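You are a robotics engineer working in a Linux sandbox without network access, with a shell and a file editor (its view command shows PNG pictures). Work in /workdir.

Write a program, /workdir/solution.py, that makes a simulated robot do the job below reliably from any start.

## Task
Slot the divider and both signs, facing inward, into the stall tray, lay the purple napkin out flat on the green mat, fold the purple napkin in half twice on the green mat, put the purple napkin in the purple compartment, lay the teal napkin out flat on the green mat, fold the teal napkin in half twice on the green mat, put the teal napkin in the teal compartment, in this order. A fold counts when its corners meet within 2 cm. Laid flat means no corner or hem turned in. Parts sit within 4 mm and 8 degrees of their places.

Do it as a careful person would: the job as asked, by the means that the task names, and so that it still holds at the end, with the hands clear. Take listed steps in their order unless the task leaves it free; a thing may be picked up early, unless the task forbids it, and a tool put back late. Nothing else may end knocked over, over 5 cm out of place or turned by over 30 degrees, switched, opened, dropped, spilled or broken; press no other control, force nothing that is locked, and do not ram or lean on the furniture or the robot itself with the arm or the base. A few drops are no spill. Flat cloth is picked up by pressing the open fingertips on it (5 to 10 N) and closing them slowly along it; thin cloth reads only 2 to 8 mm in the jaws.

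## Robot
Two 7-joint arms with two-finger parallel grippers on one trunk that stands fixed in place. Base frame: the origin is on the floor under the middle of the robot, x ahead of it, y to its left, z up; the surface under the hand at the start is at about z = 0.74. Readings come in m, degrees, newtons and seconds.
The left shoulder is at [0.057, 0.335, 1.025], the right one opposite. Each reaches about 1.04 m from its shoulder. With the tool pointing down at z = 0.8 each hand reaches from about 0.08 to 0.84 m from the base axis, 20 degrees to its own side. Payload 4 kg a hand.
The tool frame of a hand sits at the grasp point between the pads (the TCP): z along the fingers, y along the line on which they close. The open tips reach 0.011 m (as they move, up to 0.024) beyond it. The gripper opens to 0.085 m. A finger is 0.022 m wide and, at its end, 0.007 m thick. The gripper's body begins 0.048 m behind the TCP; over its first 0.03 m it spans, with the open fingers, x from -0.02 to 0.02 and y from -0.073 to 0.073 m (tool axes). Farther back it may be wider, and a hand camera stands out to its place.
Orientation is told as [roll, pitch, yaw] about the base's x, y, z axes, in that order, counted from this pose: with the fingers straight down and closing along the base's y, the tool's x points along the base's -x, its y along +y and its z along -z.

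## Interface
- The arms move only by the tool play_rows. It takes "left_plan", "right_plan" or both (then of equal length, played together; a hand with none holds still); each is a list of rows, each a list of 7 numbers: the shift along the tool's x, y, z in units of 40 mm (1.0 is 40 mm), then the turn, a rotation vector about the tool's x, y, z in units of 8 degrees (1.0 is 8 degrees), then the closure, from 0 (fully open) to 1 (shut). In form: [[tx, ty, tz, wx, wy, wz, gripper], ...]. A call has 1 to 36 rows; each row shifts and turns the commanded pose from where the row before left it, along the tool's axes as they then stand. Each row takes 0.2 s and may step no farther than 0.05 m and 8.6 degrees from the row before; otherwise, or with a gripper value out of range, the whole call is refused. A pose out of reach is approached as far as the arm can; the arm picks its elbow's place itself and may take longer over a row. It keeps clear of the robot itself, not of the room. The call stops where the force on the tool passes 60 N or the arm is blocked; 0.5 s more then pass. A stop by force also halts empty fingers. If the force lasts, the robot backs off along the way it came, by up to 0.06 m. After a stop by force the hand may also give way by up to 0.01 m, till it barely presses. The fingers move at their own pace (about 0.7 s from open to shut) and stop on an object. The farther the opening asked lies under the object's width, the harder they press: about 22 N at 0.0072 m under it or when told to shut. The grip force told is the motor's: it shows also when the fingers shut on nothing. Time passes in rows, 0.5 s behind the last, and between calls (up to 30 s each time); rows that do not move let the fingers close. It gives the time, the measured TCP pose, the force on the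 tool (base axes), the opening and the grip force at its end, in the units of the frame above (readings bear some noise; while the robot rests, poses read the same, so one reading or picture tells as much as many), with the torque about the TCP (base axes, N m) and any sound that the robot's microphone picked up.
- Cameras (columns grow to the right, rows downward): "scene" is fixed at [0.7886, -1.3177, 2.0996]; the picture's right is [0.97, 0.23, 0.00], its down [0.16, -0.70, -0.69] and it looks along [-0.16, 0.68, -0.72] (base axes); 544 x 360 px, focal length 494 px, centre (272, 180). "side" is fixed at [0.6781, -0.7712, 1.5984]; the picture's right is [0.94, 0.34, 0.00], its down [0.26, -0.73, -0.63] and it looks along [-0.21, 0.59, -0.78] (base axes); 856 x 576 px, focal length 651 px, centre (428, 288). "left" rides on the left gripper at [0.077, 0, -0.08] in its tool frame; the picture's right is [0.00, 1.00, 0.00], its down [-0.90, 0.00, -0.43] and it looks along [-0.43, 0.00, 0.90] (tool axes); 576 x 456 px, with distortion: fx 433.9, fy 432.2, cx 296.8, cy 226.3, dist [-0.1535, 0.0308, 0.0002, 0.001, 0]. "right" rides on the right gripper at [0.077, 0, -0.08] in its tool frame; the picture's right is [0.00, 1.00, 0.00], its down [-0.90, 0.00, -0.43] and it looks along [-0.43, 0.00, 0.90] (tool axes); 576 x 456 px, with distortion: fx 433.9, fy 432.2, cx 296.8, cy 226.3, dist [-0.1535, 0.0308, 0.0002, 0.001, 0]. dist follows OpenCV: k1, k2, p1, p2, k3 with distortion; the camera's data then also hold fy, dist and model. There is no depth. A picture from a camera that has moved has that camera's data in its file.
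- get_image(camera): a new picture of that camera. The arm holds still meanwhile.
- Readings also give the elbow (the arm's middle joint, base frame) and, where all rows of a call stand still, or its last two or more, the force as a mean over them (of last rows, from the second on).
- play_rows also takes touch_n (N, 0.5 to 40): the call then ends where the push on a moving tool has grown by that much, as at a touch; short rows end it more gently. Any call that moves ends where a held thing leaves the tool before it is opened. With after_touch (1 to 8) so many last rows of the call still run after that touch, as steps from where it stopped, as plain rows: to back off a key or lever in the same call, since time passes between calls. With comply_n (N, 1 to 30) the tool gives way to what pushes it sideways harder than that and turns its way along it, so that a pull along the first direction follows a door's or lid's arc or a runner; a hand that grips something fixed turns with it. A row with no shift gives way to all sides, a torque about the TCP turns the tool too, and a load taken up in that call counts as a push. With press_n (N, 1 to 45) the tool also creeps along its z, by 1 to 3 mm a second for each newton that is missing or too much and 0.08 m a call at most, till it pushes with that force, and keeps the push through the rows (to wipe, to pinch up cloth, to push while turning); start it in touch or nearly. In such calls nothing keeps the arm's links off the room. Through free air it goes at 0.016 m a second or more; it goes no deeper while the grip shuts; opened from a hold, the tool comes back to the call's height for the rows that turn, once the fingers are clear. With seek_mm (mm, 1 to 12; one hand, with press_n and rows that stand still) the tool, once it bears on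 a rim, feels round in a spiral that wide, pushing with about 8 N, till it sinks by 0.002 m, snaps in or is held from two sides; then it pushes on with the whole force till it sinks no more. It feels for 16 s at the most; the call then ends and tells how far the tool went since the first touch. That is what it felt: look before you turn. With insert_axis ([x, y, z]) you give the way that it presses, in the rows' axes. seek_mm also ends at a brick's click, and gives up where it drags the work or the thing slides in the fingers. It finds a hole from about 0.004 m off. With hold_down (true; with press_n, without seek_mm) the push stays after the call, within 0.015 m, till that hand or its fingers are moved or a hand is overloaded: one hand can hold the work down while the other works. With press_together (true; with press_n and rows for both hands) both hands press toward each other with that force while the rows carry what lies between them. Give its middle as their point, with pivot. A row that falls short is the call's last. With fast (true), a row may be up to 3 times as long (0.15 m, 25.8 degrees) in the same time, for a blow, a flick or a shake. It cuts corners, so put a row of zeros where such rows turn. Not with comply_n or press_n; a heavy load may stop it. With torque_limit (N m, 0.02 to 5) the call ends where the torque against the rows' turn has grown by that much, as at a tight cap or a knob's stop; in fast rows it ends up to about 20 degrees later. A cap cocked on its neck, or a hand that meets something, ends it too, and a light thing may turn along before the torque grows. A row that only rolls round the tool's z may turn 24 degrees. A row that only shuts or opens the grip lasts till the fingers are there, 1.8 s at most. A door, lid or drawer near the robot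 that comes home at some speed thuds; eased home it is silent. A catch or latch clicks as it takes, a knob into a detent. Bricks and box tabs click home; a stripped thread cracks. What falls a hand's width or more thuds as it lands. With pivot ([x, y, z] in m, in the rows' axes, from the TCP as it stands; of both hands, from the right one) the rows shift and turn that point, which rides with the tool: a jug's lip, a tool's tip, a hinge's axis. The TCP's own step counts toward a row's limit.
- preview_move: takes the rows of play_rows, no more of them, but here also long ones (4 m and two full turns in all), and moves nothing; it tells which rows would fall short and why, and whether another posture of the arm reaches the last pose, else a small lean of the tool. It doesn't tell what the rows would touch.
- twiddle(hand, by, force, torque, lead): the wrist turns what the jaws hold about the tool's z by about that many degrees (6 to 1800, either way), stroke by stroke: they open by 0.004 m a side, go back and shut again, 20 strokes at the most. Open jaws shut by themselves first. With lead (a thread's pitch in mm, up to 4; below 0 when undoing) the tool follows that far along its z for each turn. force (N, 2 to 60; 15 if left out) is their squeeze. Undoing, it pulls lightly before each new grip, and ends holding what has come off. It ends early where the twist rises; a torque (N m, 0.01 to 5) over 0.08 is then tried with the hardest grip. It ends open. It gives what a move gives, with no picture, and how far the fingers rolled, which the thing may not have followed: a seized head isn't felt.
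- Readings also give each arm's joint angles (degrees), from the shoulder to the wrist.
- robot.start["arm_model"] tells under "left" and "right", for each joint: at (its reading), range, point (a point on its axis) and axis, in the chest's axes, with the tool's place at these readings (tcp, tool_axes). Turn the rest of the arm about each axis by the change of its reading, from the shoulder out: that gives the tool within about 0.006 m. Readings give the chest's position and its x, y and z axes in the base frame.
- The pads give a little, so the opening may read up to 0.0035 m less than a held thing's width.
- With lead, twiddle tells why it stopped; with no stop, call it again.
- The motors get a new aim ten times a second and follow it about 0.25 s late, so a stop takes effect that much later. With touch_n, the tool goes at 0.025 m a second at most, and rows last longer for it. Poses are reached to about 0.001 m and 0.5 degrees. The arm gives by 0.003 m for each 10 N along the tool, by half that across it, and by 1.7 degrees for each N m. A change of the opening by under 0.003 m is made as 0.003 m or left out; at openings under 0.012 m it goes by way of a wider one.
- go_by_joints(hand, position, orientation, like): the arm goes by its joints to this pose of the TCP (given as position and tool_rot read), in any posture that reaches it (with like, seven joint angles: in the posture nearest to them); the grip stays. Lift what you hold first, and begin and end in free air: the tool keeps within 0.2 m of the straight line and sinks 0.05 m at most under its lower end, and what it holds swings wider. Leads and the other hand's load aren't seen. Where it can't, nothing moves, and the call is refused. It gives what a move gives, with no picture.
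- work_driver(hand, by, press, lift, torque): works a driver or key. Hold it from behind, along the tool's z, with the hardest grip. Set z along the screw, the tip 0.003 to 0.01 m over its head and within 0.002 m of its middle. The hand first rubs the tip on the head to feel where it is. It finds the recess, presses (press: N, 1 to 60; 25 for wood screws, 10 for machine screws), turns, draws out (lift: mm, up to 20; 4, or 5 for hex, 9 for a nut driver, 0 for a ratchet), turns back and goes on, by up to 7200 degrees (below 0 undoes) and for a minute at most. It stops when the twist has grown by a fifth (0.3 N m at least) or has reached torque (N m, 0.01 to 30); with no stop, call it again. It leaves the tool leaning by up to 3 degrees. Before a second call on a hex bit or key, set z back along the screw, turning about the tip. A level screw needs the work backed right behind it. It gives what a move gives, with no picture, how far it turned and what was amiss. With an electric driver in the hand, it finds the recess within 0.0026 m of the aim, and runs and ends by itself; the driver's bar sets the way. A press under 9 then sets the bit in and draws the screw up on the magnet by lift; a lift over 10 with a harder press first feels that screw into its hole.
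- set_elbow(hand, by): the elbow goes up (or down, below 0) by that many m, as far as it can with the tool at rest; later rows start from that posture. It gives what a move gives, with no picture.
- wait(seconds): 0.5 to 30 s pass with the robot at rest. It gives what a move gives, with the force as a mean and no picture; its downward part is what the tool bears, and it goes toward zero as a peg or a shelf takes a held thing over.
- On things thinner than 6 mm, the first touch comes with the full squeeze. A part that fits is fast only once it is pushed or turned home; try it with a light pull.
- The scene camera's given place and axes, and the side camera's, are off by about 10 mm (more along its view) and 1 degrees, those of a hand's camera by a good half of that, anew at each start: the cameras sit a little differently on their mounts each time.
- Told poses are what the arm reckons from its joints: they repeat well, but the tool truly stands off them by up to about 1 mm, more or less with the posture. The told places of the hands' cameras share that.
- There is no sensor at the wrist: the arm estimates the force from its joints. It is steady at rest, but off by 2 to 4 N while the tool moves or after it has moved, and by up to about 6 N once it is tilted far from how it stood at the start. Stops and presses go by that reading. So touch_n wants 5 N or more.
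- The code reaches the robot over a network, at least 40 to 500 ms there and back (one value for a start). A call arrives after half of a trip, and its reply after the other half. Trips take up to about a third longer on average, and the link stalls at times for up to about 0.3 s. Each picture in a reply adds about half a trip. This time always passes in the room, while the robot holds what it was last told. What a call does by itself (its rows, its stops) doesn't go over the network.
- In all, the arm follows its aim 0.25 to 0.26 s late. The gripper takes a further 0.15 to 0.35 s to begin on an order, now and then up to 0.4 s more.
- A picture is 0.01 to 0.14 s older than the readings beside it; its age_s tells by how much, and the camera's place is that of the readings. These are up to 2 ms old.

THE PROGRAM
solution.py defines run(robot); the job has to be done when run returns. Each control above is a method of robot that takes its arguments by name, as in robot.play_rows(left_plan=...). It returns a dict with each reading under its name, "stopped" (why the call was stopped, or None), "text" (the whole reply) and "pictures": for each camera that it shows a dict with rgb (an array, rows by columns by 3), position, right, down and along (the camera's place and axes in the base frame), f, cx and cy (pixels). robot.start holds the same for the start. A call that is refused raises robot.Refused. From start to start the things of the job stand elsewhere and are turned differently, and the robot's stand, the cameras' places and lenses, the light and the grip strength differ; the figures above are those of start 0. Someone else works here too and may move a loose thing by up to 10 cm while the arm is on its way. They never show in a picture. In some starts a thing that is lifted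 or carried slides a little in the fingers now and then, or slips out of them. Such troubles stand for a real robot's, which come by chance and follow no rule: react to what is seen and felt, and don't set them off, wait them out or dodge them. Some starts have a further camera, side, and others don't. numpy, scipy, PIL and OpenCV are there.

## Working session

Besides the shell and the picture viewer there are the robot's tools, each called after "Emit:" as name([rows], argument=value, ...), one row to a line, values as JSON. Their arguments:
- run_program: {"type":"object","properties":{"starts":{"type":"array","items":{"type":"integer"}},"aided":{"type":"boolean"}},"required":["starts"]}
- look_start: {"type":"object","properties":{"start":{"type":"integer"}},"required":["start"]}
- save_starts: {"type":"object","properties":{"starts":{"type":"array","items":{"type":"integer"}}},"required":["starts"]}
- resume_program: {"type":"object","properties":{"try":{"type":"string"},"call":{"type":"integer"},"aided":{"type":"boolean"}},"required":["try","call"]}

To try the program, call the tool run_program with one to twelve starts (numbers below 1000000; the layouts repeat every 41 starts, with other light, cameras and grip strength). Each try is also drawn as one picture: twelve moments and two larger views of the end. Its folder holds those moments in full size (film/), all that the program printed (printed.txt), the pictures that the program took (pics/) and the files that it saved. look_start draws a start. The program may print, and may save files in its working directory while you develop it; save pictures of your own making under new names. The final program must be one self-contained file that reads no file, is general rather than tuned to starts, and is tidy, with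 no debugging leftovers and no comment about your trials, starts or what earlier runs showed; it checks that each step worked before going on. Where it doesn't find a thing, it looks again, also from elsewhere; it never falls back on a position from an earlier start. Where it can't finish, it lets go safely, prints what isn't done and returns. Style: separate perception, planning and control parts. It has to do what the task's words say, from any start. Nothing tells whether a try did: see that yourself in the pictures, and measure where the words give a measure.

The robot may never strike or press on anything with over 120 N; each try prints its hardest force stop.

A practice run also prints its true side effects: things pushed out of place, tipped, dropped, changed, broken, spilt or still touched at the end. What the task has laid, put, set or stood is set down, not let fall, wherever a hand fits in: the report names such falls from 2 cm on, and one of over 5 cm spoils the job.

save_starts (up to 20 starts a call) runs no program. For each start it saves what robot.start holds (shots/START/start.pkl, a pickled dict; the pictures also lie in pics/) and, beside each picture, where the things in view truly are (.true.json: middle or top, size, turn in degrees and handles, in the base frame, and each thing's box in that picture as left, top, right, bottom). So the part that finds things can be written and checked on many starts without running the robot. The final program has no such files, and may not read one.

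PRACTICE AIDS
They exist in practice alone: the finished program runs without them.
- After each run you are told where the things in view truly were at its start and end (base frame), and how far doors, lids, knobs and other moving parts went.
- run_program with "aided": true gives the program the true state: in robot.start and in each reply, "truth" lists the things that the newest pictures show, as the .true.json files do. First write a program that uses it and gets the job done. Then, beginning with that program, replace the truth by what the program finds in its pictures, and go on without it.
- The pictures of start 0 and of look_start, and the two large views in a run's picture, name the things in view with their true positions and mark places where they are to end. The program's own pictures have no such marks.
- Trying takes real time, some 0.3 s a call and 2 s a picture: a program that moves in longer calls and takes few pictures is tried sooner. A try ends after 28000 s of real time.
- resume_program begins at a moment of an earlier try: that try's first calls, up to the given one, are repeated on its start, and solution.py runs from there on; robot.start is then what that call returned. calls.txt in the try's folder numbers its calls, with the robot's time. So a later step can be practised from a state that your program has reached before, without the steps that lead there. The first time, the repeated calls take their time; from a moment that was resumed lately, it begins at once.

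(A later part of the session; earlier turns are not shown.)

```bash
cd /workdir && cat src/c_plan.py src/d_control.py
```

```text
# ======================================================================================
# Planning
# ======================================================================================

UPRIGHT = np.zeros(3)
SHOULDERS = {hand: np.array([0.06, 0.335 * SIDE[hand], 1.025]) for hand in HANDS}
WRIST_BEHIND_TCP = 0.31
ARM_LENGTH = 0.72
TRAVEL_HEIGHT = 0.87


def tool_axes(yaw, lean):
    return Rotation.from_rotvec(np.cross(Z, lean), degrees=True).as_matrix() @ turn_about_z(yaw) @ FINGERS_DOWN


@dataclass(frozen=True)
class Pose:
    """A hand's state. The wrist leans toward `lean`, by as many degrees as that vector is long."""
    point: np.ndarray
    yaw: float
    lean: np.ndarray
    opening: float

    @staticmethod
    def placing(in_tool, at, yaw, lean=UPRIGHT, opening=FULL_OPENING):
        """The pose that brings a point of the tool frame to a place."""
        return Pose(at - tool_axes(yaw, lean) @ in_tool, yaw, lean, opening)

    @staticmethod
    def tips_at(at, yaw, lean=UPRIGHT, opening=FULL_OPENING):
        return Pose.placing(tip_reach(opening) * Z, at, yaw, lean, opening)

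    @staticmethod
    def from_axes(point, axes, opening):
        up = -axes[:, 2]
        lean = up * [1, 1, 0] / max(np.hypot(*up[:2]), 1e-9) * np.degrees(np.arccos(min(up[2], 1.0)))
        turn = axes.T @ tool_axes(0.0, lean)
        return Pose(point, float(np.degrees(np.arctan2(turn[1, 0], turn[0, 0])) % 360), lean, opening)

    @property
    def axes(self):
        return tool_axes(self.yaw, self.lean)

    @property
    def tips(self):
        return self.point + self.axes[:, 2] * tip_reach(self.opening)

    def moved(self, shift):
        return replace(self, point=self.point + shift)

    def raised_to(self, z):
        return self.moved(Z * max(0.0, z - self.point[2]))

    def opened(self, opening):
        return replace(self, opening=opening)

    def toward(self, other, share):
        return Pose(*(a + (b - a) * share for a, b in
                      ((self.point, other.point), (self.yaw, other.yaw), (self.lean, other.lean))), other.opening)


def in_reach(hand, pose):
    return np.linalg.norm(pose.point - WRIST_BEHIND_TCP * pose.axes[:, 2] - SHOULDERS[hand]) <= ARM_LENGTH


def rest_pose(hand, mat):
    """Out of the other hand's way and of the scene camera's view."""
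    y = max(mat.y, 0.05) + 0.41 if hand == "left" else min(mat.y, 0.0) - 0.5
    return Pose(np.array([0.36, y, 1.05]), 270.0 if hand == "left" else 180.0, UPRIGHT, FULL_OPENING)


def elbow_up_posture(hand, pose, outward=0.0):
    """Rough joint angles that leave the wrist free to turn either way, with the elbow swung outward by that angle."""
    offset = pose.point - SHOULDERS[hand]
    bearing = np.degrees(np.arctan2(offset[1], offset[0]))
    return [-SIDE[hand] * bearing - 0.6 * outward, 15.0 + outward, -outward, 92.0, 0.6 * outward, 73.0,
            -SIDE[hand] * (pose.yaw - 180 - bearing) - 0.5 * outward]


def view_pose(hand, target, distance, yaw, opening=FULL_OPENING):
    """Puts the target in the middle of what the fingers leave free of the picture; None if out of reach."""
    spot = CAMERA_PLACE + distance * np.array([-0.31, 0.0, 0.95])
    homeward = (SHOULDERS[hand] - target) * [1, 1, 0]
    for angle in range(0, 33, 4):
        pose = Pose.placing(spot, target, yaw, angle * homeward / np.linalg.norm(homeward), opening)
        if in_reach(hand, pose):
            return pose
    return None


def search_spots(near):
    """Places to look down on, which together cover the table's working area; the nearest first."""
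    spots = [Place(x, y) for x in (0.42, 0.68) for y in np.arange(-0.5, 0.6, 0.25)]
    return sorted(spots, key=near.distance)


# ---- The divider and the signs -------------------------------------------------------

PART_YAW = {"left": 90.0, "right": 270.0}
PART_OPENING = 0.024
GRIP_DEPTH = 0.02


@dataclass(frozen=True)
class Grip:
    """A hold on an upright part's upper edge. The wrist leans in the part's plane, toward its own y."""
    part: Part
    hand: str
    lean: float
    slid: float = 0.0

    def in_tool(self, points):
        """Where points of the part, counted from its foot, lie in the tool frame."""
        tips = (self.part.size[2] - GRIP_DEPTH + self.slid) * Z
        return tip_reach(0.0) * Z + (points - tips) @ tool_axes(PART_YAW[self.hand], self.lean * Y)

    def pose(self, place, foot, tilt=0.0, opening=0.0):
        """The pose for the part's foot at this point of the place's frame, its +y end lowered by `tilt`."""
        return Pose.placing(self.in_tool(np.zeros(3)), place.at(*foot), place.yaw + PART_YAW[self.hand],
                            (self.lean + tilt) * place.axes[:, 1], opening)


def choose_grip(part, block, tray):
    """The most upright grip with which one hand reaches both the part's stand and its seat."""
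    for angle in range(0, 45, 4):
        for hand in ("right", "left"):
            grip = Grip(part, hand, angle * SIDE[hand])
            ends = (grip.pose(block, part.stand), grip.pose(tray, part.seat))
            if all(in_reach(hand, pose.moved(0.06 * Z)) for pose in ends):
                return grip
    raise Trouble(f"no hand reaches both the {part.name} and its seat")


# ---- The napkins ---------------------------------------------------------------------

DRAG_INSET = 0.01
DRAG_LEAN = 4.0
PINCH_SPREAD = 0.118
CLOTH_RELEASE = 0.014


@dataclass(frozen=True)
class Drag:
    """Open fingertips pressed on a napkin just inside its leading hem, and where they take it."""
    start: Pose
    end: Pose


def fold_place(mat):
    """Where a napkin is laid out: on the mat, as near as may be to the middle between the shoulders."""
    return mat.shifted(-0.01, -np.clip(mat.y, -0.05, 0.06))


def next_drag(napkin, goal):
    """The next straight pull toward the goal, first into its lane and then along it; None once there."""
    x, y, _ = goal.to_own(napkin.at())
    if abs(x) < 0.014 and abs(y) < 0.02 and abs(napkin.yaw - goal.yaw) < 4:
        return None
    if abs(x) > max(0.014, min(0.045, 0.3 * abs(y))):
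        lead, yaw = -np.sign(x) * X, 180.0
        end = goal.shifted(np.sign(x) * min(0.022, 0.1 * abs(y)), y)
    else:
        lead, yaw, end = (-Y if y > 0 else Y), 270.0, goal
    poses = (Pose.tips_at(place.at(*lead[:2] * (NAPKIN / 2 - DRAG_INSET)), place.yaw + yaw, -DRAG_LEAN * place.axes @ lead)
             for place in (napkin, end))
    return Drag(*poses)


def hanging_length(opening):
    """How far half a napkin hangs below fingertips that have gathered this much of it."""
    return NAPKIN / 2 - opening / 2 + 0.006


def fold_path(pinch, offset, start, way, yaw, lean):
    """From a pinch on the middle line: lift till both halves hang, then lay them down by trailing their hems.

    `offset` is this hand's place along the crease; the ramp begins over `start` and runs along `way`.
    """
    length = hanging_length(pinch.opening)

    def pose(along, height, angle=lean, opening=0.0):
        return Pose.tips_at(start + offset + along * way + height * Z, yaw, angle * way, opening)

    lift = [pinch.opened(0.0).moved(Z * (TABLE + length + 0.046 - pinch.point[2]))]
    over = [pose(0.0, length + 0.022)] * 3
    ramp = [pose(0.0, length + 0.008), pose(0.13, length - 0.04), pose(0.24, 0.008)]
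    leave = [pose(0.24, 0.008, opening=CLOTH_RELEASE), pose(0.265, 0.012, opening=CLOTH_RELEASE)]
    rise = [pose(0.27, 0.04, lean / 2, CLOTH_RELEASE), pose(0.265, 0.13, 0.0, CLOTH_RELEASE)]
    return lift, over, ramp, leave, rise


def stow_path(pinch, tray, colour):
    """From a pinch by the second crease: lift, come in over the compartment's near wall and lay the packet down."""
    def pose(y, height, opening=0.0):
        return Pose.tips_at(tray.at(COMPARTMENT_X[colour] - 0.002, y, TABLE + height), tray.yaw + 180,
                            -25 * tray.axes[:, 1], opening)

    lift = [pinch.opened(0.0).moved(Z * (TABLE + 0.174 - pinch.point[2]))]
    over = [pose(0.14, 0.13)]
    ramp = [pose(0.07, 0.115), pose(0.02, 0.06), pose(-0.031, 0.04), pose(-0.046, 0.014)]
    down = pose(-0.046, 0.014, CLOTH_RELEASE)
    return lift, over, ramp, [down, down.moved(-0.045 * down.axes[:, 2])]

# ======================================================================================
# Control
# ======================================================================================

ROWS_PER_CALL = 36
SHIFT_UNIT = 0.04
TURN_UNIT = 8.0
BUMP_FORCE = 25.0
EMPTY_WIDTH = 0.0012
LEAST_YAW = {"left": -30.0, "right": 30.0}


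class Dropped(Trouble):
    """What a hand carried is no longer between its fingers."""


class Arms:
    """Moves the hands through poses and keeps the latest readings."""

    def __init__(self, robot):
        self.robot, self.readings = robot, robot.start
        self.openings = {hand: min(self.width(hand), FULL_OPENING) for hand in HANDS}

    def pose(self, hand):
        axes = Rotation.from_euler("xyz", self.readings[f"{hand}_tool_rot"], degrees=True).as_matrix() @ FINGERS_DOWN
        pose = Pose.from_axes(np.array(self.readings[f"{hand}_position"]), axes, self.openings[hand])
        return replace(pose, yaw=(pose.yaw - LEAST_YAW[hand]) % 360 + LEAST_YAW[hand])

    def width(self, hand):
        return self.readings[f"{hand}_grip_width"]

    def force(self, hand):
        return float(np.linalg.norm(self.readings[f"{hand}_wrist_force"]))

    def holds(self, hand):
        return self.openings[hand] == 0.0 and self.width(hand) > EMPTY_WIDTH

    def reset_posture(self, hand, pose, outward=0.0):
        like = elbow_up_posture(hand, pose, outward)
        for _ in range(2):
            self.readings = self.robot.go_by_joints(
                hand=hand, position=pose.point.tolist(), orientation=[0.0, 0.0, (pose.yaw + 180) % 360 - 180],
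                like=[float(angle) for angle in like])
            if np.abs(np.array(self.readings[f"{hand}_joint angles"]) - like).max() < 45:
                return

    def move(self, paths, step=0.04, **options):
        """Take hands through their lists of poses, in step with each other. Tells whether a touch ended it."""
        hands = list(paths)
        steps = self._in_steps(paths, step)
        for _ in range(len(steps) + 3):
            self._play(hands, steps[:ROWS_PER_CALL], options)
            played = min(len(steps), ROWS_PER_CALL)
            if self.readings["stopped"]:
                if "touch_n" in options or "seek_mm" in options:
                    return True
                if max(map(self.force, hands)) > BUMP_FORCE + options.get("press_n", 0):
                    raise Trouble("a hand has run into something")
                played = self._nearest_step(hands, steps[:played]) + 1
            steps = steps[played:]
            if not steps:
                break
        for hand in hands:
            miss = self.pose(hand).point - paths[hand][-1].point
            if np.linalg.norm(miss[:2] if "press_n" in options else miss) > 0.015:
                raise Trouble(f"the {hand} hand does not get to where it is sent")
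        return False

    def go(self, hand, *poses, **options):
        return self.move({hand: list(poses)}, **options)

    def travel(self, targets, height=TRAVEL_HEIGHT):
        """Go to poses by way of a height at which the fingers clear all that stands on the table."""
        paths = {}
        for hand, pose in targets.items():
            paths[hand] = [self.pose(hand).raised_to(height), pose.raised_to(height), pose]
        self.move(paths)

    def stay(self, hands, rows=1, opening=None, **options):
        paths = {hand: [self.pose(hand).opened(self.openings[hand] if opening is None else opening)] * rows
                 for hand in hands}
        return self.move(paths, **options)

    def shift(self, hands, shift, **options):
        return self.move({hand: [self.pose(hand).moved(shift)] for hand in hands}, **options)

    def press_on_table(self, poses, force):
        """From a little above, set the fingertips down at these poses and press."""
        self.move({hand: [pose.moved(height * Z) for height in (0.03, 0.018, 0.008, 0.004)] for hand, pose in poses.items()})
        self.stay(poses, 5, press_n=force)

    def pinch(self, hands, force, pace):
        """Shut the pressed fingertips along the cloth, by `pace` in each row."""
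        openings = list(np.arange(self.openings[hands[0]] - pace, 0.003, -pace)) + [0.0] * 4
        self.move({hand: [self.pose(hand)] * 2 + [self.pose(hand).opened(w) for w in openings] for hand in hands},
                  press_n=force)

    def drag(self, hand, end, force):
        """Slide the pressed fingertips over the table to this pose."""
        here = self.pose(hand)
        self.go(hand, *[here] * 3, end.moved(Z * (here.point[2] - end.point[2])), step=0.012, press_n=force)

    def _in_steps(self, paths, step):
        steps, before = [], [self.pose(hand) for hand in paths]
        for poses in zip(*paths.values()):
            count = max(max(np.linalg.norm(b.point - a.point) / step,
                            (abs(b.yaw - a.yaw) + np.linalg.norm(b.lean - a.lean)) / TURN_UNIT)
                        for a, b in zip(before, poses))
            count = max(1, int(np.ceil(count)))
            steps += [[a.toward(b, (i + 1) / count) for a, b in zip(before, poses)] for i in range(count)]
            before = poses
        return steps

    def _play(self, hands, steps, options):
        plans = {}
        for hand, poses in zip(hands, zip(*steps)):
            before, rows = self.pose(hand), []
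            for pose in poses:
                shift = before.axes.T @ (pose.point - before.point) / SHIFT_UNIT
                turn = Rotation.from_matrix(before.axes.T @ pose.axes).as_rotvec(degrees=True) / TURN_UNIT
                rows.append([float(v) for v in (*shift, *turn, 1 - pose.opening / FULL_OPENING)])
                before = pose
            plans[f"{hand}_plan"] = rows
            self.openings[hand] = before.opening
        self.readings = self.robot.play_rows(**plans, **options)

    def _nearest_step(self, hands, steps):
        """Where in its steps a call was cut short."""
        gaps = [sum(np.linalg.norm(pose.point - self.pose(hand).point) + abs(pose.opening - self.width(hand))
                    + np.linalg.norm(pose.axes - self.pose(hand).axes) * 0.1
                    for hand, pose in zip(hands, poses)) for poses in steps]
        return int(np.argmin(gaps))


class Cameras:
    """Takes pictures and applies what has been learnt about each camera."""

    def __init__(self, robot):
        self.robot = robot
        self.fixed = [name for name in ("scene", "side") if name in robot.start["pictures"]]
        self.mounts, self.casts, self.loads = {}, {}, {}

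    def picture(self, name):
        data = self.robot.get_image(camera=name)["pictures"][name]
        picture = Picture(data, self.mounts.get(name, np.zeros(6)), self.casts.get(name, np.zeros(3)))
        if name in HANDS:
            picture.hide_fingers()
        if name in self.loads:
            picture.hide(picture.from_tool(self.loads[name]))
        return picture
```

```bash
cd /workdir && cat src/e_job.py src/z_dev.py build.sh
```

```text
# ======================================================================================
# The job
# ======================================================================================

WORK_AREA = Place(0.5, 0.05)
WORK_SPAN = (1.0, 1.7)
CARRY_HEIGHT = 0.83


class Bench:
    """The robot at the table, with what it last saw of the things on it."""

    def __init__(self, robot):
        self.arms, self.cameras = Arms(robot), Cameras(robot)
        self.mat, self.tray, self.block = WORK_AREA, None, None
        self.divided = False

    def set_up(self):
        self.mat = find_mat(self.cameras.picture("scene"), WORK_AREA, WORK_SPAN) or WORK_AREA
        for hand in sorted(HANDS, key=lambda h: -SIDE[h] * self.arms.pose(h).point[1]):
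            self.arms.reset_posture(hand, rest_pose(hand, self.mat))
        for hand in HANDS:
            self._calibrate(hand)

    def _calibrate(self, hand):
        for _ in range(2):
            self.mat, _ = self.locate("mat", hand, self.mat, find_mat, lambda _, rough: rough, 270.0, 0.48)
            middle, pictures = self.mat.at(0.0, 0.04 * SIDE[hand], 1.0), []
            poses = [Pose(middle, yaw, UPRIGHT, FULL_OPENING) for yaw in (270.0, 180.0, 90.0)]
            for pose in poses + [Pose(self.mat.at(0.0, -0.06, 0.86), 90.0, UPRIGHT, FULL_OPENING)]:
                self.arms.go(hand, pose, pose)
                pictures.append(self.cameras.picture(hand))
            found = calibrate(pictures[:-1], pictures[-1], self.mat, self.arms.width(hand))
            if found:
                self.cameras.mounts[hand], self.mat = found
                self.cameras.casts[hand] = colour_cast(pictures[1], self.mat)
                return
        raise Trouble(f"the {hand} camera's pictures of the mat do not agree")

    def rest(self, *hands):
        for hand in hands:
            pose = rest_pose(hand, self.mat).opened(0.0 if self.arms.holds(hand) else FULL_OPENING)
            if np.linalg.norm(self.arms.pose(hand).point - pose.point) > 0.05:
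                self.arms.travel({hand: pose})

    def look(self, hand, target, yaw, distance):
        """A picture from above the target, with the other hand out of the way; None if out of reach."""
        pose = view_pose(hand, target, distance, yaw, 0.0 if self.arms.holds(hand) else FULL_OPENING)
        if pose is None:
            return None
        self.rest(*(other for other in HANDS if other != hand))
        self.arms.travel({hand: pose})
        return self.cameras.picture(hand)

    def locate(self, name, hand, guess, find, fit, yaw, distance, aside=0.0):
        """A thing's exact place and a picture of it. Follows it if it has been moved, and searches if it is lost."""
        for lead in self._leads(guess, find):
            for attempt in range(3):
                picture = self.look(hand, lead.at(aside), lead.yaw + yaw, distance + 0.02 * attempt)
                rough = picture and find(picture, lead, (0.7, 0.7))
                if not rough:
                    break
                place = rough.distance(lead) < 0.03 and fit(picture, rough)
                if place:
                    return place, picture
                lead = rough
        raise Trouble(f"the {name} is not to be found")

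    def _leads(self, guess, find):
        """Rough places: the last known one, then what the fixed cameras show, then what the hands see from high up."""
        if guess:
            yield guess
        for name in self.cameras.fixed:
            yield from filter(None, [find(self.cameras.picture(name), WORK_AREA, WORK_SPAN)])
        for spot in search_spots(guess or self.mat):
            hand = "left" if spot.y > 0.1 else "right"
            picture = self.look(hand, spot.at(), 270.0, 0.5)
            yield from filter(None, [picture and find(picture, spot, (0.9, 0.9))])

    def locate_tray(self, hand):
        self.tray, picture = self.locate("tray", hand, self.tray, find_tray, partial(fit_tray, divided=self.divided),
                                         PART_YAW[hand], 0.34, aside=0.08)
        return picture

    def locate_block(self, hand):
        self.block, _ = self.locate("block of parts", hand, self.block, find_block, fit_block, PART_YAW[hand], 0.33)


class Fitter:
    """Takes the divider and the signs from the block to their seats in the tray."""

    def __init__(self, bench):
        self.bench, self.arms, self.cameras = bench, bench.arms, bench.cameras

    def fit(self, part):
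        bench = self.bench
        if bench.block is None:
            bench.locate_tray("right")
            bench.locate_block("right")
        grip = self._take(part)
        for _ in range(4):
            if (self._slot_divider if part is DIVIDER else self._slot_sign)(grip):
                break
            self.arms.shift([grip.hand], 0.04 * Z, step=0.01)
            self._check_held(grip)
            bench.locate_tray(grip.hand)
        else:
            raise Trouble(f"the {part.name} does not go into its slot")
        self._release(grip)
        bench.divided = True
        self._check_seat(grip)

    def _take(self, part):
        bench, arms = self.bench, self.arms
        for _ in range(4):
            hand = choose_grip(part, bench.block, bench.tray).hand
            bench.locate_tray(hand)
            bench.locate_block(hand)
            grip = choose_grip(part, bench.block, bench.tray)
            if grip.hand != hand:
                continue
            pose = grip.pose(bench.block, part.stand, opening=PART_OPENING)
            arms.travel({hand: pose.moved(0.05 * Z)})
            picture = self.cameras.picture(hand)
            if not still_there(picture, block_marks(picture, bench.block), bench.block):
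                continue
            arms.go(hand, pose.moved(0.028 * Z))
            if not arms.go(hand, pose, step=0.005, touch_n=10):
                arms.go(hand, pose)
                arms.stay([hand], opening=0.0)
                arms.stay([hand], 2)
                if arms.holds(hand) and arms.width(hand) < part.size[0] + 0.003:
                    arms.shift([hand], 0.02 * Z, step=0.007)
                    self.cameras.loads[hand] = grip.in_tool(part.corners)
                    return grip
                arms.stay([hand], opening=PART_OPENING)
            arms.shift([hand], 0.05 * Z, step=0.015)
        raise Trouble(f"the {part.name} cannot be gripped")

    def _hover(self, grip, foot, tilt=0.0):
        """Bring the part's foot to this point over the tray; tells whether the tray is still there."""
        tray = self.bench.tray
        pose = grip.pose(tray, foot, tilt)
        self.arms.travel({grip.hand: pose}, height=grip.pose(tray, (0.0, 0.0, CARRY_HEIGHT)).point[2])
        self.arms.go(grip.hand, pose)
        self._check_held(grip)
        picture = self.cameras.picture(grip.hand)
        return still_there(picture, felt_marks(picture, tray, self.bench.divided), tray)

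    def _check_held(self, grip):
        if not self.arms.holds(grip.hand):
            raise Dropped(f"the {grip.part.name} has slipped out of the fingers")

    def _lower(self, grip, foot, tilt=0.0, force=8):
        """Go down by feel; gives how far short of that foot point the part has stopped."""
        pose = grip.pose(self.bench.tray, foot, tilt)
        self._check_held(grip)
        self.arms.go(grip.hand, pose, step=0.004, touch_n=force)
        self._check_held(grip)
        return self.arms.pose(grip.hand).point[2] - pose.point[2]

    def _slot_divider(self, grip):
        """Tilted, one lower corner goes into its channel first; the other follows once it is clear of its wall."""
        x, tilt, tray = DIVIDER.seat[0], 3.5, self.bench.tray
        if not self._hover(grip, (x, -0.002, TRAY_RIM + 0.025), tilt):
            return False
        short = self._lower(grip, (x, -0.002, TRAY_RIM - 0.002), tilt)
        if short > 0.002:
            grip = replace(grip, slid=short + 0.003)
        self.arms.go(grip.hand, *(grip.pose(tray, (x, y, TRAY_RIM - 0.002), tilt) for y in (-0.002, 0.002)), step=0.004)
        if self._lower(grip, (x, 0.002, TRAY_RIM - 0.011), tilt, force=10) > 0.003:
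            return False
        self.arms.go(grip.hand, grip.pose(tray, (x, 0.001, TRAY_RIM - 0.012)), step=0.004)
        return self._lower(grip, (x, 0.0005, TRAY_FLOOR - 0.005), force=12) < 0.012

    def _slot_sign(self, grip):
        x, y, z = grip.part.seat
        if not self._hover(grip, (x, y, TRAY_RIM + 0.02)):
            return False
        if self._lower(grip, (x, y, z - 0.004)) < 0.014:
            return True
        before = self.arms.pose(grip.hand)
        self.arms.stay([grip.hand], 2, press_n=10, seek_mm=4, insert_axis=(before.axes.T @ -Z).tolist())
        self._check_held(grip)
        return before.point[2] - self.arms.pose(grip.hand).point[2] > 0.007

    def _release(self, grip):
        self.arms.stay([grip.hand], 1, opening=0.02)
        self.arms.stay([grip.hand], 1)
        self.arms.shift([grip.hand], 0.06 * Z, step=0.02)
        del self.cameras.loads[grip.hand]

    def _check_seat(self, grip):
        bench, part = self.bench, grip.part
        for _ in range(2):
            picture = bench.locate_tray(grip.hand)
            offset = divider_rise(picture, bench.tray) if part is DIVIDER else sign_offset(picture, bench.tray, part.seat)
            if offset is not None and np.abs(offset).max() < 0.006:
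                return
        raise Trouble(f"the {part.name} is not seen in its seat")


class Folder:
    """Lays one napkin out, folds it twice and puts it away."""

    def __init__(self, bench, colour):
        self.bench, self.arms, self.cameras, self.colour = bench, bench.arms, bench.cameras, colour
        self.napkin = self.packet = None

    # ---- Laying out

    def lay_out(self):
        for _ in range(6):
            self._look_at_napkin()
            drag = next_drag(self.napkin, fold_place(self.bench.mat))
            if drag is None:
                return
            self.arms.travel({"left": drag.start.moved(0.04 * Z)})
            if self._undisturbed("left"):
                self.arms.press_on_table({"left": drag.start}, 8.5)
                self.arms.drag("left", drag.end, 8.5)
                self.arms.shift(["left"], 0.06 * Z)
                shift = drag.end.tips - drag.start.tips
                self.napkin = Place(self.napkin.x + shift[0], self.napkin.y + shift[1], self.bench.mat.yaw)
        raise Trouble(f"the {self.colour} napkin does not come to lie on the mat")

    def _find(self, picture, around, span):
        return find_napkin(picture, self.colour, self.bench.tray, around, span)

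    def _look_at_napkin(self):
        self.napkin, picture = self.bench.locate(f"{self.colour} napkin", "left", self.napkin, self._find,
                                                 partial(fit_napkin, colour=self.colour), 270.0, 0.42)
        if hem_stray(picture, self.colour, self.napkin) > 0.012:
            raise Trouble(f"the {self.colour} napkin does not lie flat")

    def _undisturbed(self, hand):
        return still_there(self.cameras.picture(hand), hem_marks(self.colour), self.napkin)

    # ---- Folding

    def fold_once(self):
        pinches = self._pinch_middle_line()
        goal = fold_place(self.bench.mat)
        start, way = goal.at(-0.17), self.napkin.axes[:, 0]
        self._lay_down({hand: fold_path(pinch, SIDE[hand] * PINCH_SPREAD * self.napkin.axes[:, 1], start, way, pinch.yaw, 22)
                        for hand, pinch in pinches.items()})
        self._look_at_packet(goal)
        self._check_packet((NAPKIN / 2, NAPKIN))

    def _pinch_middle_line(self):
        arms = self.arms
        for _ in range(3):
            spots = {hand: self.napkin.at(0.0, SIDE[hand] * PINCH_SPREAD) for hand in HANDS}
            yaws = {hand: self.napkin.yaw + 180 + 90 * SIDE[hand] for hand in HANDS}
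            for hand in HANDS:
                arms.travel({hand: Pose(spots[hand] + [0, 0.03 * SIDE[hand], 0.19], yaws[hand], UPRIGHT, FULL_OPENING)})
                spots[hand] = midline_point(self.cameras.picture(hand), self.colour, self.napkin, SIDE[hand] * PINCH_SPREAD)
            pinches = {hand: Pose.tips_at(spots[hand], yaws[hand], opening=FIRST_PINCH[0]) for hand in HANDS}
            arms.move({hand: [pose.moved(0.04 * Z)] for hand, pose in pinches.items()})
            if all(self._undisturbed(hand) for hand in HANDS):
                break
            self.lay_out()
        else:
            raise Trouble(f"the {self.colour} napkin does not stay in place")
        for opening in FIRST_PINCH:
            pinches = {hand: Pose.tips_at(spots[hand], yaws[hand], opening=opening) for hand in HANDS}
            arms.press_on_table(pinches, 12)
            arms.pinch(HANDS, 12, pace=FULL_OPENING)
            if all(arms.holds(hand) for hand in HANDS):
                return pinches
            arms.stay(HANDS, opening=CLOTH_RELEASE)
            arms.shift(HANDS, 0.035 * Z, step=0.02)
        raise Trouble(f"the {self.colour} napkin cannot be pinched up")

    def fold_twice(self):
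        place, mat = self.packet.place, self.bench.mat
        x = self.packet.span_x(0.0)[0] + 0.055
        y = np.mean(self.packet.span_y(x - 0.025)) + SECOND_BIAS
        pinch = Pose.tips_at(place.at(x, y), place.yaw + 180, opening=SECOND_PINCH)
        self._pinch(pinch, pace=0.012)
        self._lay_down({"right": fold_path(pinch, np.zeros(3), mat.at(0.03, 0.17), -mat.axes[:, 1], mat.yaw + 180, 30)})
        self._look_at_packet(mat.shifted(0.04, -0.01))
        self._check_packet((NAPKIN / 2, NAPKIN / 2))

    def _pinch(self, pose, pace):
        self.arms.travel({"right": pose.moved(0.04 * Z)})
        self.arms.press_on_table({"right": pose}, 10)
        self.arms.pinch(["right"], 10, pace)
        if not self.arms.holds("right"):
            raise Trouble(f"the folded {self.colour} napkin cannot be pinched up")

    def _lay_down(self, paths):
        """Play each hand's stages together, checking the hold until the fingers open."""
        for stage, step in enumerate((0.015, 0.02, 0.012, 0.007, 0.03)[:len(paths["right"])]):
            self.arms.move({hand: path[stage] for hand, path in paths.items()}, step=step)
            if stage < 2 and not all(self.arms.holds(hand) for hand in paths):
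                raise Dropped(f"the {self.colour} napkin has slipped out of the fingers")

    def _look_at_packet(self, around):
        for _ in range(3):
            picture = self.bench.look("right", around.at(), 180.0, 0.31)
            self.packet = packet_on_mat(picture, self.colour, self.bench.tray, around)
            if self.packet.whole:
                return
            around = Place(*self.packet.middle[:2], around.yaw)
        raise Trouble(f"the folded {self.colour} napkin cannot be made out")

    def _check_packet(self, size):
        spans = np.array([np.ptp(self.packet.span_x(0.0)), np.ptp(self.packet.span_y(-0.03))])
        if np.any(spans > np.array(size) + 0.015) or np.any(spans < np.array(size) - 0.04):
            raise Trouble(f"the {self.colour} napkin's corners do not meet")

    # ---- Putting away

    def put_away(self):
        bench = self.bench
        bench.locate_tray("right")
        self._look_at_packet(self.packet.place)
        place = self.packet.place
        x = self.packet.span_x(0.03)[0] + 0.062
        pinch = Pose.tips_at(place.at(x, self.packet.span_y(x)[0] + STOW_INSET), place.yaw + 180, opening=0.04)
        self._pinch(pinch, pace=0.006)
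        self._lay_down({"right": stow_path(pinch, bench.tray, self.colour)})
        picture = bench.look("right", bench.tray.at(COMPARTMENT_X[self.colour]), 180.0, 0.3)
        if packet_in_tray(picture, self.colour, bench.tray).area < 0.008:
            raise Trouble(f"the {self.colour} napkin is not seen in its compartment")


FIRST_PINCH = (0.030, 0.056, 0.085)
SECOND_PINCH = 0.057
SECOND_BIAS = 0.001
STOW_INSET = 0.008


def let_go(bench):
    """Set down whatever is held by feel, open the fingers and take the hands clear."""
    arms = bench.arms
    for hand in HANDS:
        if arms.holds(hand):
            arms.shift([hand], (TABLE + 0.03 - arms.pose(hand).point[2]) * Z, step=0.005, touch_n=6)
            arms.stay([hand], opening=PART_OPENING)
    bench.rest(*HANDS)


def run(robot):
    bench = Bench(robot)
    fitter = Fitter(bench)
    steps = [("find the things on the table", bench.set_up)]
    steps += [(f"slot the {part.name} into the tray", partial(fitter.fit, part)) for part in (DIVIDER, *SIGNS)]
    for colour in COMPARTMENT_X:
        folder = Folder(bench, colour)
        steps += [(f"lay the {colour} napkin out on the mat", folder.lay_out),
                  (f"fold the {colour} napkin in half", folder.fold_once),
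                  (f"fold the {colour} napkin in half again", folder.fold_twice),
                  (f"put the {colour} napkin in its compartment", folder.put_away)]
    try:
        while steps:
            steps[0][1]()
            steps.pop(0)
    except (Trouble, robot.Refused) as trouble:
        print(f"Stopped: {trouble}. Not done: {'; '.join(name for name, _ in steps)}.")
    try:
        let_go(bench)
    except (Trouble, robot.Refused) as trouble:
        print(f"The hands are not clear: {trouble}.")

# ---------------- development hook ----------------
import os, pickle, traceback, inspect, time
np.set_printoptions(suppress=True, precision=1, linewidth=200)
class D: r=None; last={}; truth=[]; n=0; start=0; pic=None; tag=''; seen={}
def log(*a):
    with open('log.txt','a') as f: f.write('[%3.0f] '%D.last.get('clock',0)+' '.join(str(x) for x in a)+'\n')
class Proxy:
    def __init__(s,r): s.r=r; s.start=r.start; s.Refused=r.Refused; D.last=r.start; s.note(r.start)
    def note(s,o):
        if 'clock' in o: D.last=o
        if o.get('truth'):
            for t in o['truth']: D.seen[t['name']]=[]
            for t in o['truth']: D.seen[t['name']].append(t)
    def __getattr__(s,k):
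        def f(**kw):
            o=getattr(s.r,k)(**kw); s.note(o); D.n+=1
            if k=='get_image':
                c=kw['camera']; who=[fr.function for fr in inspect.stack(0)[2:7]]; who=[w for w in who if w not in('w','f','g','locate','look','<genexpr>')][0].strip('_')
                D.pic='%03d_%s_%s'%(D.n,c[0:2],who); d=dict(o['pictures'][c])
                pickle.dump((d,o.get('truth'),{x:D.last[x] for x in D.last if x not in('pictures','truth','text','arm_model')},D.bench.cameras.mounts.get(c),D.bench.cameras.casts.get(c),D.tag),open(D.pic+'.pkl','wb')); cv2.imwrite(D.pic+'.png',d['rgb'][...,::-1])
            elif o['stopped'] and 'changed by' not in o['stopped']: log('   stop',D.n,o['stopped'][:70])
            if 'out of reach' in o['text']: log('   REACH',D.n,[fr.function for fr in inspect.stack(0)[3:5]],o['text'][max(0,o['text'].find('out of reach')-60):][:200].replace('\n',' '))
            return o
        return f
def true(name,near=None):
    t=D.seen.get(name)
    if t: return t[0] if near is None else min(t,key=lambda t:np.linalg.norm(np.array(t['centre'][:2])-near[:2]))
def true_place(name):
    if name=='block':
        sg=[t for t in D.seen.get('stall sign',[]) if abs(t['foot_top_z'][0]-0.746)<0.002 and t['tilt']<5]
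        if not sg: return None
        t=max(sg,key=lambda t:t['centre'][1]); return Place(*t['centre'][:2],t['yaw']+90).shifted(0.022,-0.048)
    t=true(name)
    if not t: return None
    if 'napkin' in name:
        k=np.array(t['own_corners'])[:,:2]; d=k[3]-k[0]+k[2]-k[1]; return Place(*k.mean(0),np.degrees(np.arctan2(d[1],d[0])))
    return Place(*t.get('centre',t.get('top'))[:2],(t['yaw']+180)%180-90)
def perr(p,t): return None if p is None else 'n/a' if t is None else np.array([(p.x-t.x)*1000,(p.y-t.y)*1000,p.yaw-t.yaw])
def wrap(name,after,cls=None):
    g=getattr(cls,name) if cls else globals()[name]
    def w(*a,**k):
        r=g(*a,**k); o=after(r,*a,**k); return r if o is None else o[0]
    setattr(cls,name,w) if cls else globals().__setitem__(name,w)
def watch(fn,name,tol,quiet):
    def after(r,*a,**k):
        n=name or (k.get('colour') or [x for x in a if isinstance(x,str)][0])+' napkin'; t=true_place(n); e=perr(r,t)
        bad=r is None or (t is not None and np.hypot(*e[:2])>tol)
        if bad or not quiet: log('  ',fn,D.pic[:6],e,'BAD' if bad else '')
        if bad and HELP and t is not None and not quiet: return (t,)
    wrap(fn,after)
def corners(c):
    t=true(c+' napkin')
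    if not t: return ''
    k=np.array(t['own_corners']); Dm=np.linalg.norm(k[:,None]-k[None],axis=2)*1000; d=np.sort(Dm[np.triu_indices(4,1)])
    return ' '.join('(%d,%d,%d)'%(*((p[:2]-k[:,:2].mean(0))*1000),p[2]*1000-740) for p in k)+' top %d open %.2f'%(t['top_z']*1000-740,t['lies_open'])+' GAP %d'%(d[-1] if d[-1]<200 else d[1])
def hooks():
    watch('find_mat','green mat',60,1); watch('find_tray','stall tray',50,1); watch('find_block','block',50,1); watch('find_napkin',None,50,1)
    watch('fit_tray','stall tray',3,0); watch('fit_block','block',3,0); watch('fit_napkin',None,6,0)
    wrap('calibrate',lambda r,*a:log('cal',r and (r[0][:3]*1000,np.degrees(r[0][3:]),perr(r[1],true_place('green mat')))))
    for fn in('sign_offset','divider_rise','hem_stray'):
        wrap(fn,lambda r,*a,fn=fn:(log('  ',fn,D.pic[:6],None if r is None else np.round(r*1000,1)),((np.zeros(2) if fn!='hem_stray' else 0,) if HELP else None))[1])
    for fn in('still_there',):
        wrap(fn,lambda r,*a,fn=fn:None if r else log('  ',fn,D.pic[:6],'NO'))
    wrap('midline_point',lambda r,p,c,n,y:log('   mid',true_place(c+' napkin') and np.round(true_place(c+' napkin').to_own(r)[0]*1000,1)))
    wrap('_lower',lambda r,s,g,foot,*a,**k:log('   lower to %.0f short %.1f'%(foot[2]*1000,r*1000),D.last[g.hand+'_wrist_force']),Fitter)
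    def held(r,s,g,foot,*a):
        t=true('plywood divider' if g.part is DIVIDER else 'stall sign',s.arms.pose(g.hand).point); T=true_place('stall tray')
        if t and T: log('   over',g.hand,g.lean,(T.to_own(np.array(t['centre']))-foot-Z*g.part.size[2]/2)*1000,'tilt',t['tilt'])
    wrap('_hover',held,Fitter)
    def seat(r,s,part):
        T=true_place('stall tray'); t=true('plywood divider' if part is DIVIDER else 'stall sign',s.bench.tray.at(*part.seat))
        if t and T: log('SEAT',part.name,(T.to_own(np.array(t['centre']))-part.seat-Z*part.size[2]/2)*1000,t['yaw'],t['tilt'])
    wrap('fit',seat,Fitter)
    wrap('pinch',lambda r,s,h,*a,**k:log('   pinch',[s.width(x) for x in h]),Arms)
    for fn in('lay_out','fold_once','fold_twice','put_away'):
        def make(fn):
            g=getattr(Folder,fn)
            def w(s):
                D.tag=s.colour+' '+fn
                try: g(s)
                finally: log(fn.upper(),s.colour,corners(s.colour),*(('span',np.array([np.ptp(s.packet.span_x(0.0)),np.ptp(s.packet.span_y(-0.03))])*1000,'yaw %.1f'%s.packet.place.yaw) if s.packet and 'fold' in fn else ()))
            setattr(Folder,fn,w)
        make(fn)
    wrap('packet_in_tray',lambda r,*a:log('   in tray area',round(r.area,4)))
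    wrap('__init__',lambda r,s,robot:setattr(D,'bench',s),Bench)
_run=run
def run(robot):
    hooks(); t=time.time(); D.start=int(os.getcwd().split('start')[-1].split('_')[0])
    try: variant(robot); _run(Proxy(robot))
    except Exception: log(traceback.format_exc()[-900:])
    log('END real %.0f'%(time.time()-t))
cd /workdir; cat src/[a-e]_*.py > solution.py
[ "$1" = dev ] && cat src/z_dev.py ${2:-var.py} >> solution.py
python -m pyflakes solution.py 2>/dev/null; python -c "import solution"
```

```bash
cd /workdir && cat vc.py v33.py t_pk.py dv.py cl.py
```

```text
HELP=True
def cloth_only():
    def fit(s,part):
        if s.bench.tray is None: s.bench.locate_tray('right')
    Fitter.fit=fit
    Folder._check_packet=lambda s,size:None
def pick(s,names): return pick1(s,names) if len(names)%2 else names[(STARTS.index(D.start)*2+(s.colour=='teal')+STARTS.index(D.start)*2//len(names))%len(names)]
def rewrap(fn,g):
    def w(s):
        D.tag=s.colour+' '+fn
        try: g(s)
        finally: log(fn.upper(),getattr(s,'v',''),s.colour,corners(s.colour))
    setattr(Folder,fn,w)
def snap(s,what,cam='right'):
    s.cameras.picture(cam); t=true(s.colour+' napkin')
    if t:
        k=np.array(t['own_corners'])*1000; tip=s.arms.pose('right').tips*1000
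        log('  snap',what,D.pic[:3],' '.join('(%d,%d,%d)'%tuple(np.round(p)) for p in k-k.mean(0)),'mid',np.round(k.mean(0)-tip))
def lay_down(self, paths):
    for stage, step in enumerate((0.015, 0.02, 0.012, 0.007, 0.03)[:len(paths["right"])]):
        if stage==0 and len(paths)==1: snap(self,'pinched')
        self.arms.move({hand: path[stage] for hand, path in paths.items()}, step=step)
        if len(paths)==1 and stage in(1,2): snap(self,['','hang','laid'][stage],'right')
def pick2(s,names,other): return names[(STARTS.index(D.start)*2+(s.colour=='teal'))//len(other)%len(names)]
def pick1(s,names): return names[(STARTS.index(D.start)*2+(s.colour=='teal'))%len(names)]
def put_away(self):
    bench,arms=self.bench,self.arms
    place = self.packet.place; x = self.packet.span_x(0.03)[0] + 0.063; edge=self.packet.span_y(x)[0]; w=0.04; self.v='a'
    pinch = Pose.tips_at(place.at(x, edge-0.008+w/2), place.yaw + 180, opening=w)
    arms.travel({"right": pinch.moved(0.04 * Z)}); arms.press_on_table({"right": pinch}, 10); arms.pinch(['right'],10,0.085)
    self._lay_down({"right": stow_path(pinch, bench.tray, self.colour)})
    bench.look("right", bench.tray.at(COMPARTMENT_X[self.colour]), 180.0, 0.3)
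def snap2(s,what,cam,ref):
    s.cameras.picture(cam); t=true(s.colour+' napkin')
    if t:
        k=(np.array(t['own_corners'])-ref)@s.packet.place.axes*1000
        log('  snap',what,D.pic[:3],' '.join('(%d,%d,%d)'%tuple(np.round(p)) for p in k))
def put_away_b(self,w=0.048):
    bench,arms=self.bench,self.arms; self.v='b'
    place = self.packet.place; x = self.packet.span_x(0.03)[0] + 0.063; edge=self.packet.span_y(x)[0]
    pinch = Pose.tips_at(place.at(x, edge-0.008+w/2), place.yaw + 180, opening=w)
    arms.travel({"right": pinch.moved(0.04 * Z)}); arms.press_on_table({"right": pinch}, 10)
    h=arms.pose('right'); ws=list(np.arange(w-0.006,0.003,-0.006))+[0]*5; lag=[w]+ws
    arms.go('right',h,h,*[h.opened(a).moved(place.axes[:,1]*(w-b)/2) for a,b in zip(ws,lag)],press_n=10); log('   pinch',[arms.width('right')])
    pinch=pinch.moved(place.axes[:,1]*w/2)
    self._lay_down({"right": stow_path(pinch, bench.tray, self.colour)})
    bench.look("right", bench.tray.at(COMPARTMENT_X[self.colour]), 180.0, 0.3)
def splayed(p,v): return Pose.tips_at(p.tips,p.yaw,p.lean+v,p.opening)
STARTS=[1,2,3,4,5,6,7,8,13,15,18,37]
def fold_twice(self):
    v=pick(self,'STU'); lean={'l':30,'h':42}[pick2(self,'lh','STU')]; self.v=v+str(lean); f=12
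    place, mat, arms = self.packet.place, self.bench.mat, self.arms; R=['right']
    near,far=self.packet.span_x(0.0); x=near+0.063
    y = np.mean(self.packet.span_y(x - 0.025)) + SECOND_BIAS; yf=np.mean(self.packet.span_y(far-0.03,0.008))+SECOND_BIAS
    w0,w1={'S':(.03,0.0),'T':(.057,.043),'U':(.03,.016)}[v]
    seed=Pose.tips_at(place.at(far-0.018,yf),place.yaw+180,opening=w0)
    arms.travel({"right": seed.moved(0.04 * Z)}); arms.press_on_table({"right": seed}, f)
    h=arms.pose('right'); arms.go('right',h,h,*[h.opened(w1)]*4,press_n=f)
    if w1==0: arms.go('right',arms.pose('right').moved(0.004*Z),arms.pose('right').moved(0.004*Z).opened(0.016))
    pinch=Pose.tips_at(place.at(x,y),place.yaw+180,opening=0.057)
    arms.go('right',arms.pose('right').moved(0.04*Z),pinch.moved(0.04*Z),step=0.015); snap2(self,'seed','right',pinch.tips)
    arms.press_on_table({"right": pinch}, f); arms.pinch(R,f,0.012); snap2(self,'pinched','right',arms.pose('right').tips)
    path=fold_path(pinch, np.zeros(3), mat.at(0.03, 0.17), -mat.axes[:, 1], mat.yaw + 180, lean)
    for stage, step in enumerate((0.015, 0.02, 0.012, 0.007, 0.03)):
        arms.go('right',*path[stage], step=step)
        if stage==2: snap2(self,'laid','right',arms.pose('right').tips)
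    self._look_at_packet(mat.shifted(0.04, -0.01))
def gather(self,g):
    arms=self.arms; tray=self.bench.tray; K=np.array(true(self.colour+' napkin')['own_corners']); ex,ey=tray.axes[:,0],tray.axes[:,1]
    u,d=(ex+ey)/2**.5,(ey-ex)/2**.5; f=5
    if g in '13':
        a,b=K@u,K@d; c=u*(a.max()+a.min())/2+d*(b.mean()-0.002)+Z*TRAY_FLOOR; w=min(0.06,np.ptp(a)+0.034)
        p=Pose.tips_at(c,tray.yaw+135,opening=w); arms.travel({'right':p.moved(0.04*Z)}); arms.press_on_table({'right':p},f)
        h=arms.pose('right'); end=0.007 if g=='1' else 0.0
        arms.go('right',h,h,*[h.opened(o) for o in np.arange(w-0.008,0.012,-0.008)],*[h.opened(end)]*4,press_n=f); log('   gather',arms.width('right'))
        h=arms.pose('right')
        if g=='3': h=h.moved(0.004*Z+0.004*d); arms.go('right',h,step=0.003)
        else: h=h.moved(0.003*Z); arms.go('right',h)
        arms.go('right',h.opened(0.016),h.opened(0.016).moved(0.04*Z),step=0.01)
    else:
        a,b=K@ex,K@ey; pin=b.min()-0.03; out=b.max()+0.005; w=out-pin; end=0.024
        p=Pose.tips_at(ex*(a.mean()+0.006)+ey*(pin+out)/2+Z*TRAY_FLOOR,tray.yaw+180,opening=w)
        arms.travel({'right':p.moved(0.04*Z)}); arms.press_on_table({'right':p},8)
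        h=arms.pose('right'); ws=list(np.arange(w-0.005,end,-0.005))+[end]*4; lag=[w]+ws
        arms.go('right',h,h,*[h.opened(o).moved(-ey*(w-l)/2) for o,l in zip(ws,lag)],press_n=8)
        arms.shift(['right'],0.04*Z,step=0.01)
    self.bench.look("right", tray.at(COMPARTMENT_X[self.colour]), 180.0, 0.25); log('GATHER',g,corners(self.colour))
def lay_plain(self,paths):
    for stage, step in enumerate((0.015, 0.02, 0.012, 0.007)): self.arms.go('right',*paths['right'][stage],step=step)
def variant(robot):
    cloth_only(); rewrap('fold_twice',fold_twice); rewrap('put_away',put_away_b); globals()['EMPTY_WIDTH']=0.0006; Folder._lay_down=lambda s,p,o=Folder._lay_down:(o if len(p)==2 else lay_plain)(s,p)
    put=Folder.put_away
    def both(s):
        put(s); i=STARTS.index(D.start)*2+(s.colour=='teal')
        try: gather(s,'123'[(i+i//3)%3])
        except Trouble as e: log('gather trouble',e); s.arms.shift(['right'],0.05*Z)
    Folder.put_away=both
from dv import *
def gap(k): return np.linalg.norm(k[:,None]-k[None],axis=2).max()
U=np.array([1,1,0])/2**.5; ims=[]
for kind,fs in (('tray',G('0[23]*/*ri_put_away*')+G('033*/*gather')),('mat',G('0[23]*/*ri_look_at_packet'))):
    R=[]
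    for f in fs:
        p=L(f); c=p.tag.split()[0]; tray=TP(p,'stall tray') or Place(0,-2); t=TT(p,c+' napkin')
        if not t: continue
        k=np.array(t[0]['own_corners'])
        if gap(k)>0.06: continue
        try: pk=packet_in_tray(p,c,tray) if kind=='tray' else packet_on_mat(p,c,tray,Place(*(k.mean(0)[:2]+[0.06,-0.06])))
        except Trouble as e: print(f,e); continue
        tips=pk.corner_tips(); u=k@U; 
        r=[np.linalg.norm(tips[0]-tips[1]),gap(k),tips.mean(0)@U-(u.max()+u.min())/2,tips.mean(0)@OPEN_CORNER-(k@OPEN_CORNER).mean(),tips.mean(0)@OPEN_CORNER-(k@OPEN_CORNER).min()]
        R.append(np.array(r)*1000)
        if (abs(r[2])>0.006 or abs(r[0]-r[1])>0.012) and len(ims)<24:
            v=pk.view; im=np.clip(np.exp(v.log[...,::-1])-15,0,255).astype(np.uint8); im=cv2.resize(im,None,fx=3,fy=3)
            def px(q): o=v.place.to_own(q); return int((o[1]-v.ys[0])*3000+1),int((o[0]-v.xs[0])*3000+1)
            cv2.drawContours(im,[q*3+1 for q in cv2.findContours(pk.mask.astype(np.uint8),0,1)[0]],0,(0,255,255),1)
            for q in k: cv2.circle(im,px(q),3,(0,0,255),-1)
            for q in tips: cv2.circle(im,px(q),5,(255,0,0),2)
            a,b=px(k.mean(0)); im=cv2.copyMakeBorder(im,150,150,150,150,0)[b+40:b+300,a+10:a+270].copy(); cv2.putText(im,f[14:26]+' %d/%d'%(r[0]*1000,r[1]*1000),(2,12),0,0.45,(255,255,255)); ims.append(im)
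    R=np.array(R); print(kind,len(R),'mean',R.mean(0),'sd',R.std(0),'p2/98',np.percentile(R[:,2:],[2,98],axis=0))
    for lo,hi in((0,10),(10,15),(15,20),(20,25),(25,35),(35,60)):
        m=(R[:,1]>=lo)&(R[:,1]<hi); print('  true',lo,hi,m.sum(),'seen',np.percentile(R[m,0],[0,10,50,90,100]))
ims+=[ims[0]*0]*(-len(ims)%6); cv2.imwrite('v/a.png',np.vstack([np.hstack(ims[i:i+6]) for i in range(0,len(ims),6)]))
import sys,time,os,pickle,glob
exec(open('/workdir/src/a_head.py').read()+open('/workdir/src/b_see.py').read()+open('/workdir/src/c_plan.py').read())
from mont import mont
np.set_printoptions(suppress=True,linewidth=200,precision=1)
def L(f,raw=False):
    d,t,o,mo,cast,tag=pickle.load(open(f.replace('.png','.pkl'),'rb'))
    p=Picture(d,np.zeros(6) if mo is None or raw else mo,np.zeros(3) if cast is None else cast); p.truth=t or []; p.o=o; p.tag=tag; p.f=f
    if 'fy' in d: p.hide_fingers()
    return p
def G(pat): return sorted(glob.glob('/workdir/runs/'+pat+'.pkl'))
def TT(p,name): return [t for t in p.truth if t['name']==name]
def TP(p,name):
    t=TT(p,name)
    if not t: return None
    t=t[0]
    if 'napkin' in name:
        k=np.array(t['own_corners'])[:,:2]; d=k[3]-k[0]+k[2]-k[1]; return Place(*k.mean(0),np.degrees(np.arctan2(d[1],d[0])))
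    return Place(*t.get('centre',t.get('top'))[:2],(t['yaw']+180)%180-90)
def perr(p,t): return None if p is None else np.array([(p.x-t.x)*1000,(p.y-t.y)*1000,p.yaw-t.yaw])
def draw(p,sets=(),z=1,gain=1):
    im=cv2.resize(np.clip(p.rgb[...,::-1]*gain,0,255).astype(np.uint8),None,fx=z,fy=z,interpolation=cv2.INTER_CUBIC)
    for pts,c in sets:
        for u in pts: cv2.circle(im,tuple(int(round(v)) for v in (u+0.5)*z-0.5),1,c,-1)
    return im
_cal={}
def LC(f):
    """with a fresh calibration"""
    p=L(f); r=os.path.dirname(f); h=os.path.basename(f)[4:6]
    if h in('le','ri'):
        if (r,h) not in _cal:
            ps=[L(g,1) for g in sorted(glob.glob(r+f'/*{h}_calib*.pkl'))[:4]]; _cal[r,h]=calibrate(ps[:3],ps[3],TP(ps[1],'green mat'),0.0853)[0]
        p.set_mount(_cal[r,h])
    return p
def TB(p):
    if TT(p,'sign block'): return TP(p,'sign block')
    sg=[t for t in TT(p,'stall sign') if abs(t['foot_top_z'][0]-0.746)<0.002 and t['tilt']<5]
    t=max(sg,key=lambda t:t['centre'][1]); return Place(*t['centre'][:2],t['yaw']+90).shifted(0.022,-0.048)
import glob,re,sys,os
n=sys.argv[1] if len(sys.argv)>1 else sorted(os.listdir('runs'))[-1][:3]; full=len(sys.argv)>2
rows=[]
for r in sorted(glob.glob(f'runs/{n}_*')):
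    cur=[]; txt=open(r+'/log.txt').read()
    for l in txt.splitlines():
        l=re.sub(r'^\[ *\d+\] +','',l)
        if l.startswith('LAY_OUT'): cur=[r[9:].replace('start','s')+l[8]]; rows.append(cur)
        elif l.startswith('pinch'): cur.append('w'+','.join('%.1f'%(float(x)*1000) for x in re.findall(r'[\d.]+',l)))
        elif l.startswith('FOLD_ONCE'): cur.append('F1 '+re.search(r'GAP (\d+)',l).group(1))
        elif l.startswith(('FOLD_TWICE','PUT_AWAY','GATHER')): cur.append(re.sub(r'FOLD_TWICE|PUT_AWAY| purple| teal| open [\d.]+| span.*','',l).strip().replace('GAP','G').replace('top ','t'))
        elif l.startswith('snap') and full: cur.append('\n      '+l[5:])
    if 'Error' in txt: print(r,txt[-500:])
    p=open(r+'/printed.txt').read()[:90]
    if p.strip(): print(r,p)
for c in sorted(rows,key=lambda c:[x[0] for x in c if ' G ' in x][:1]): print(' | '.join(c))
```

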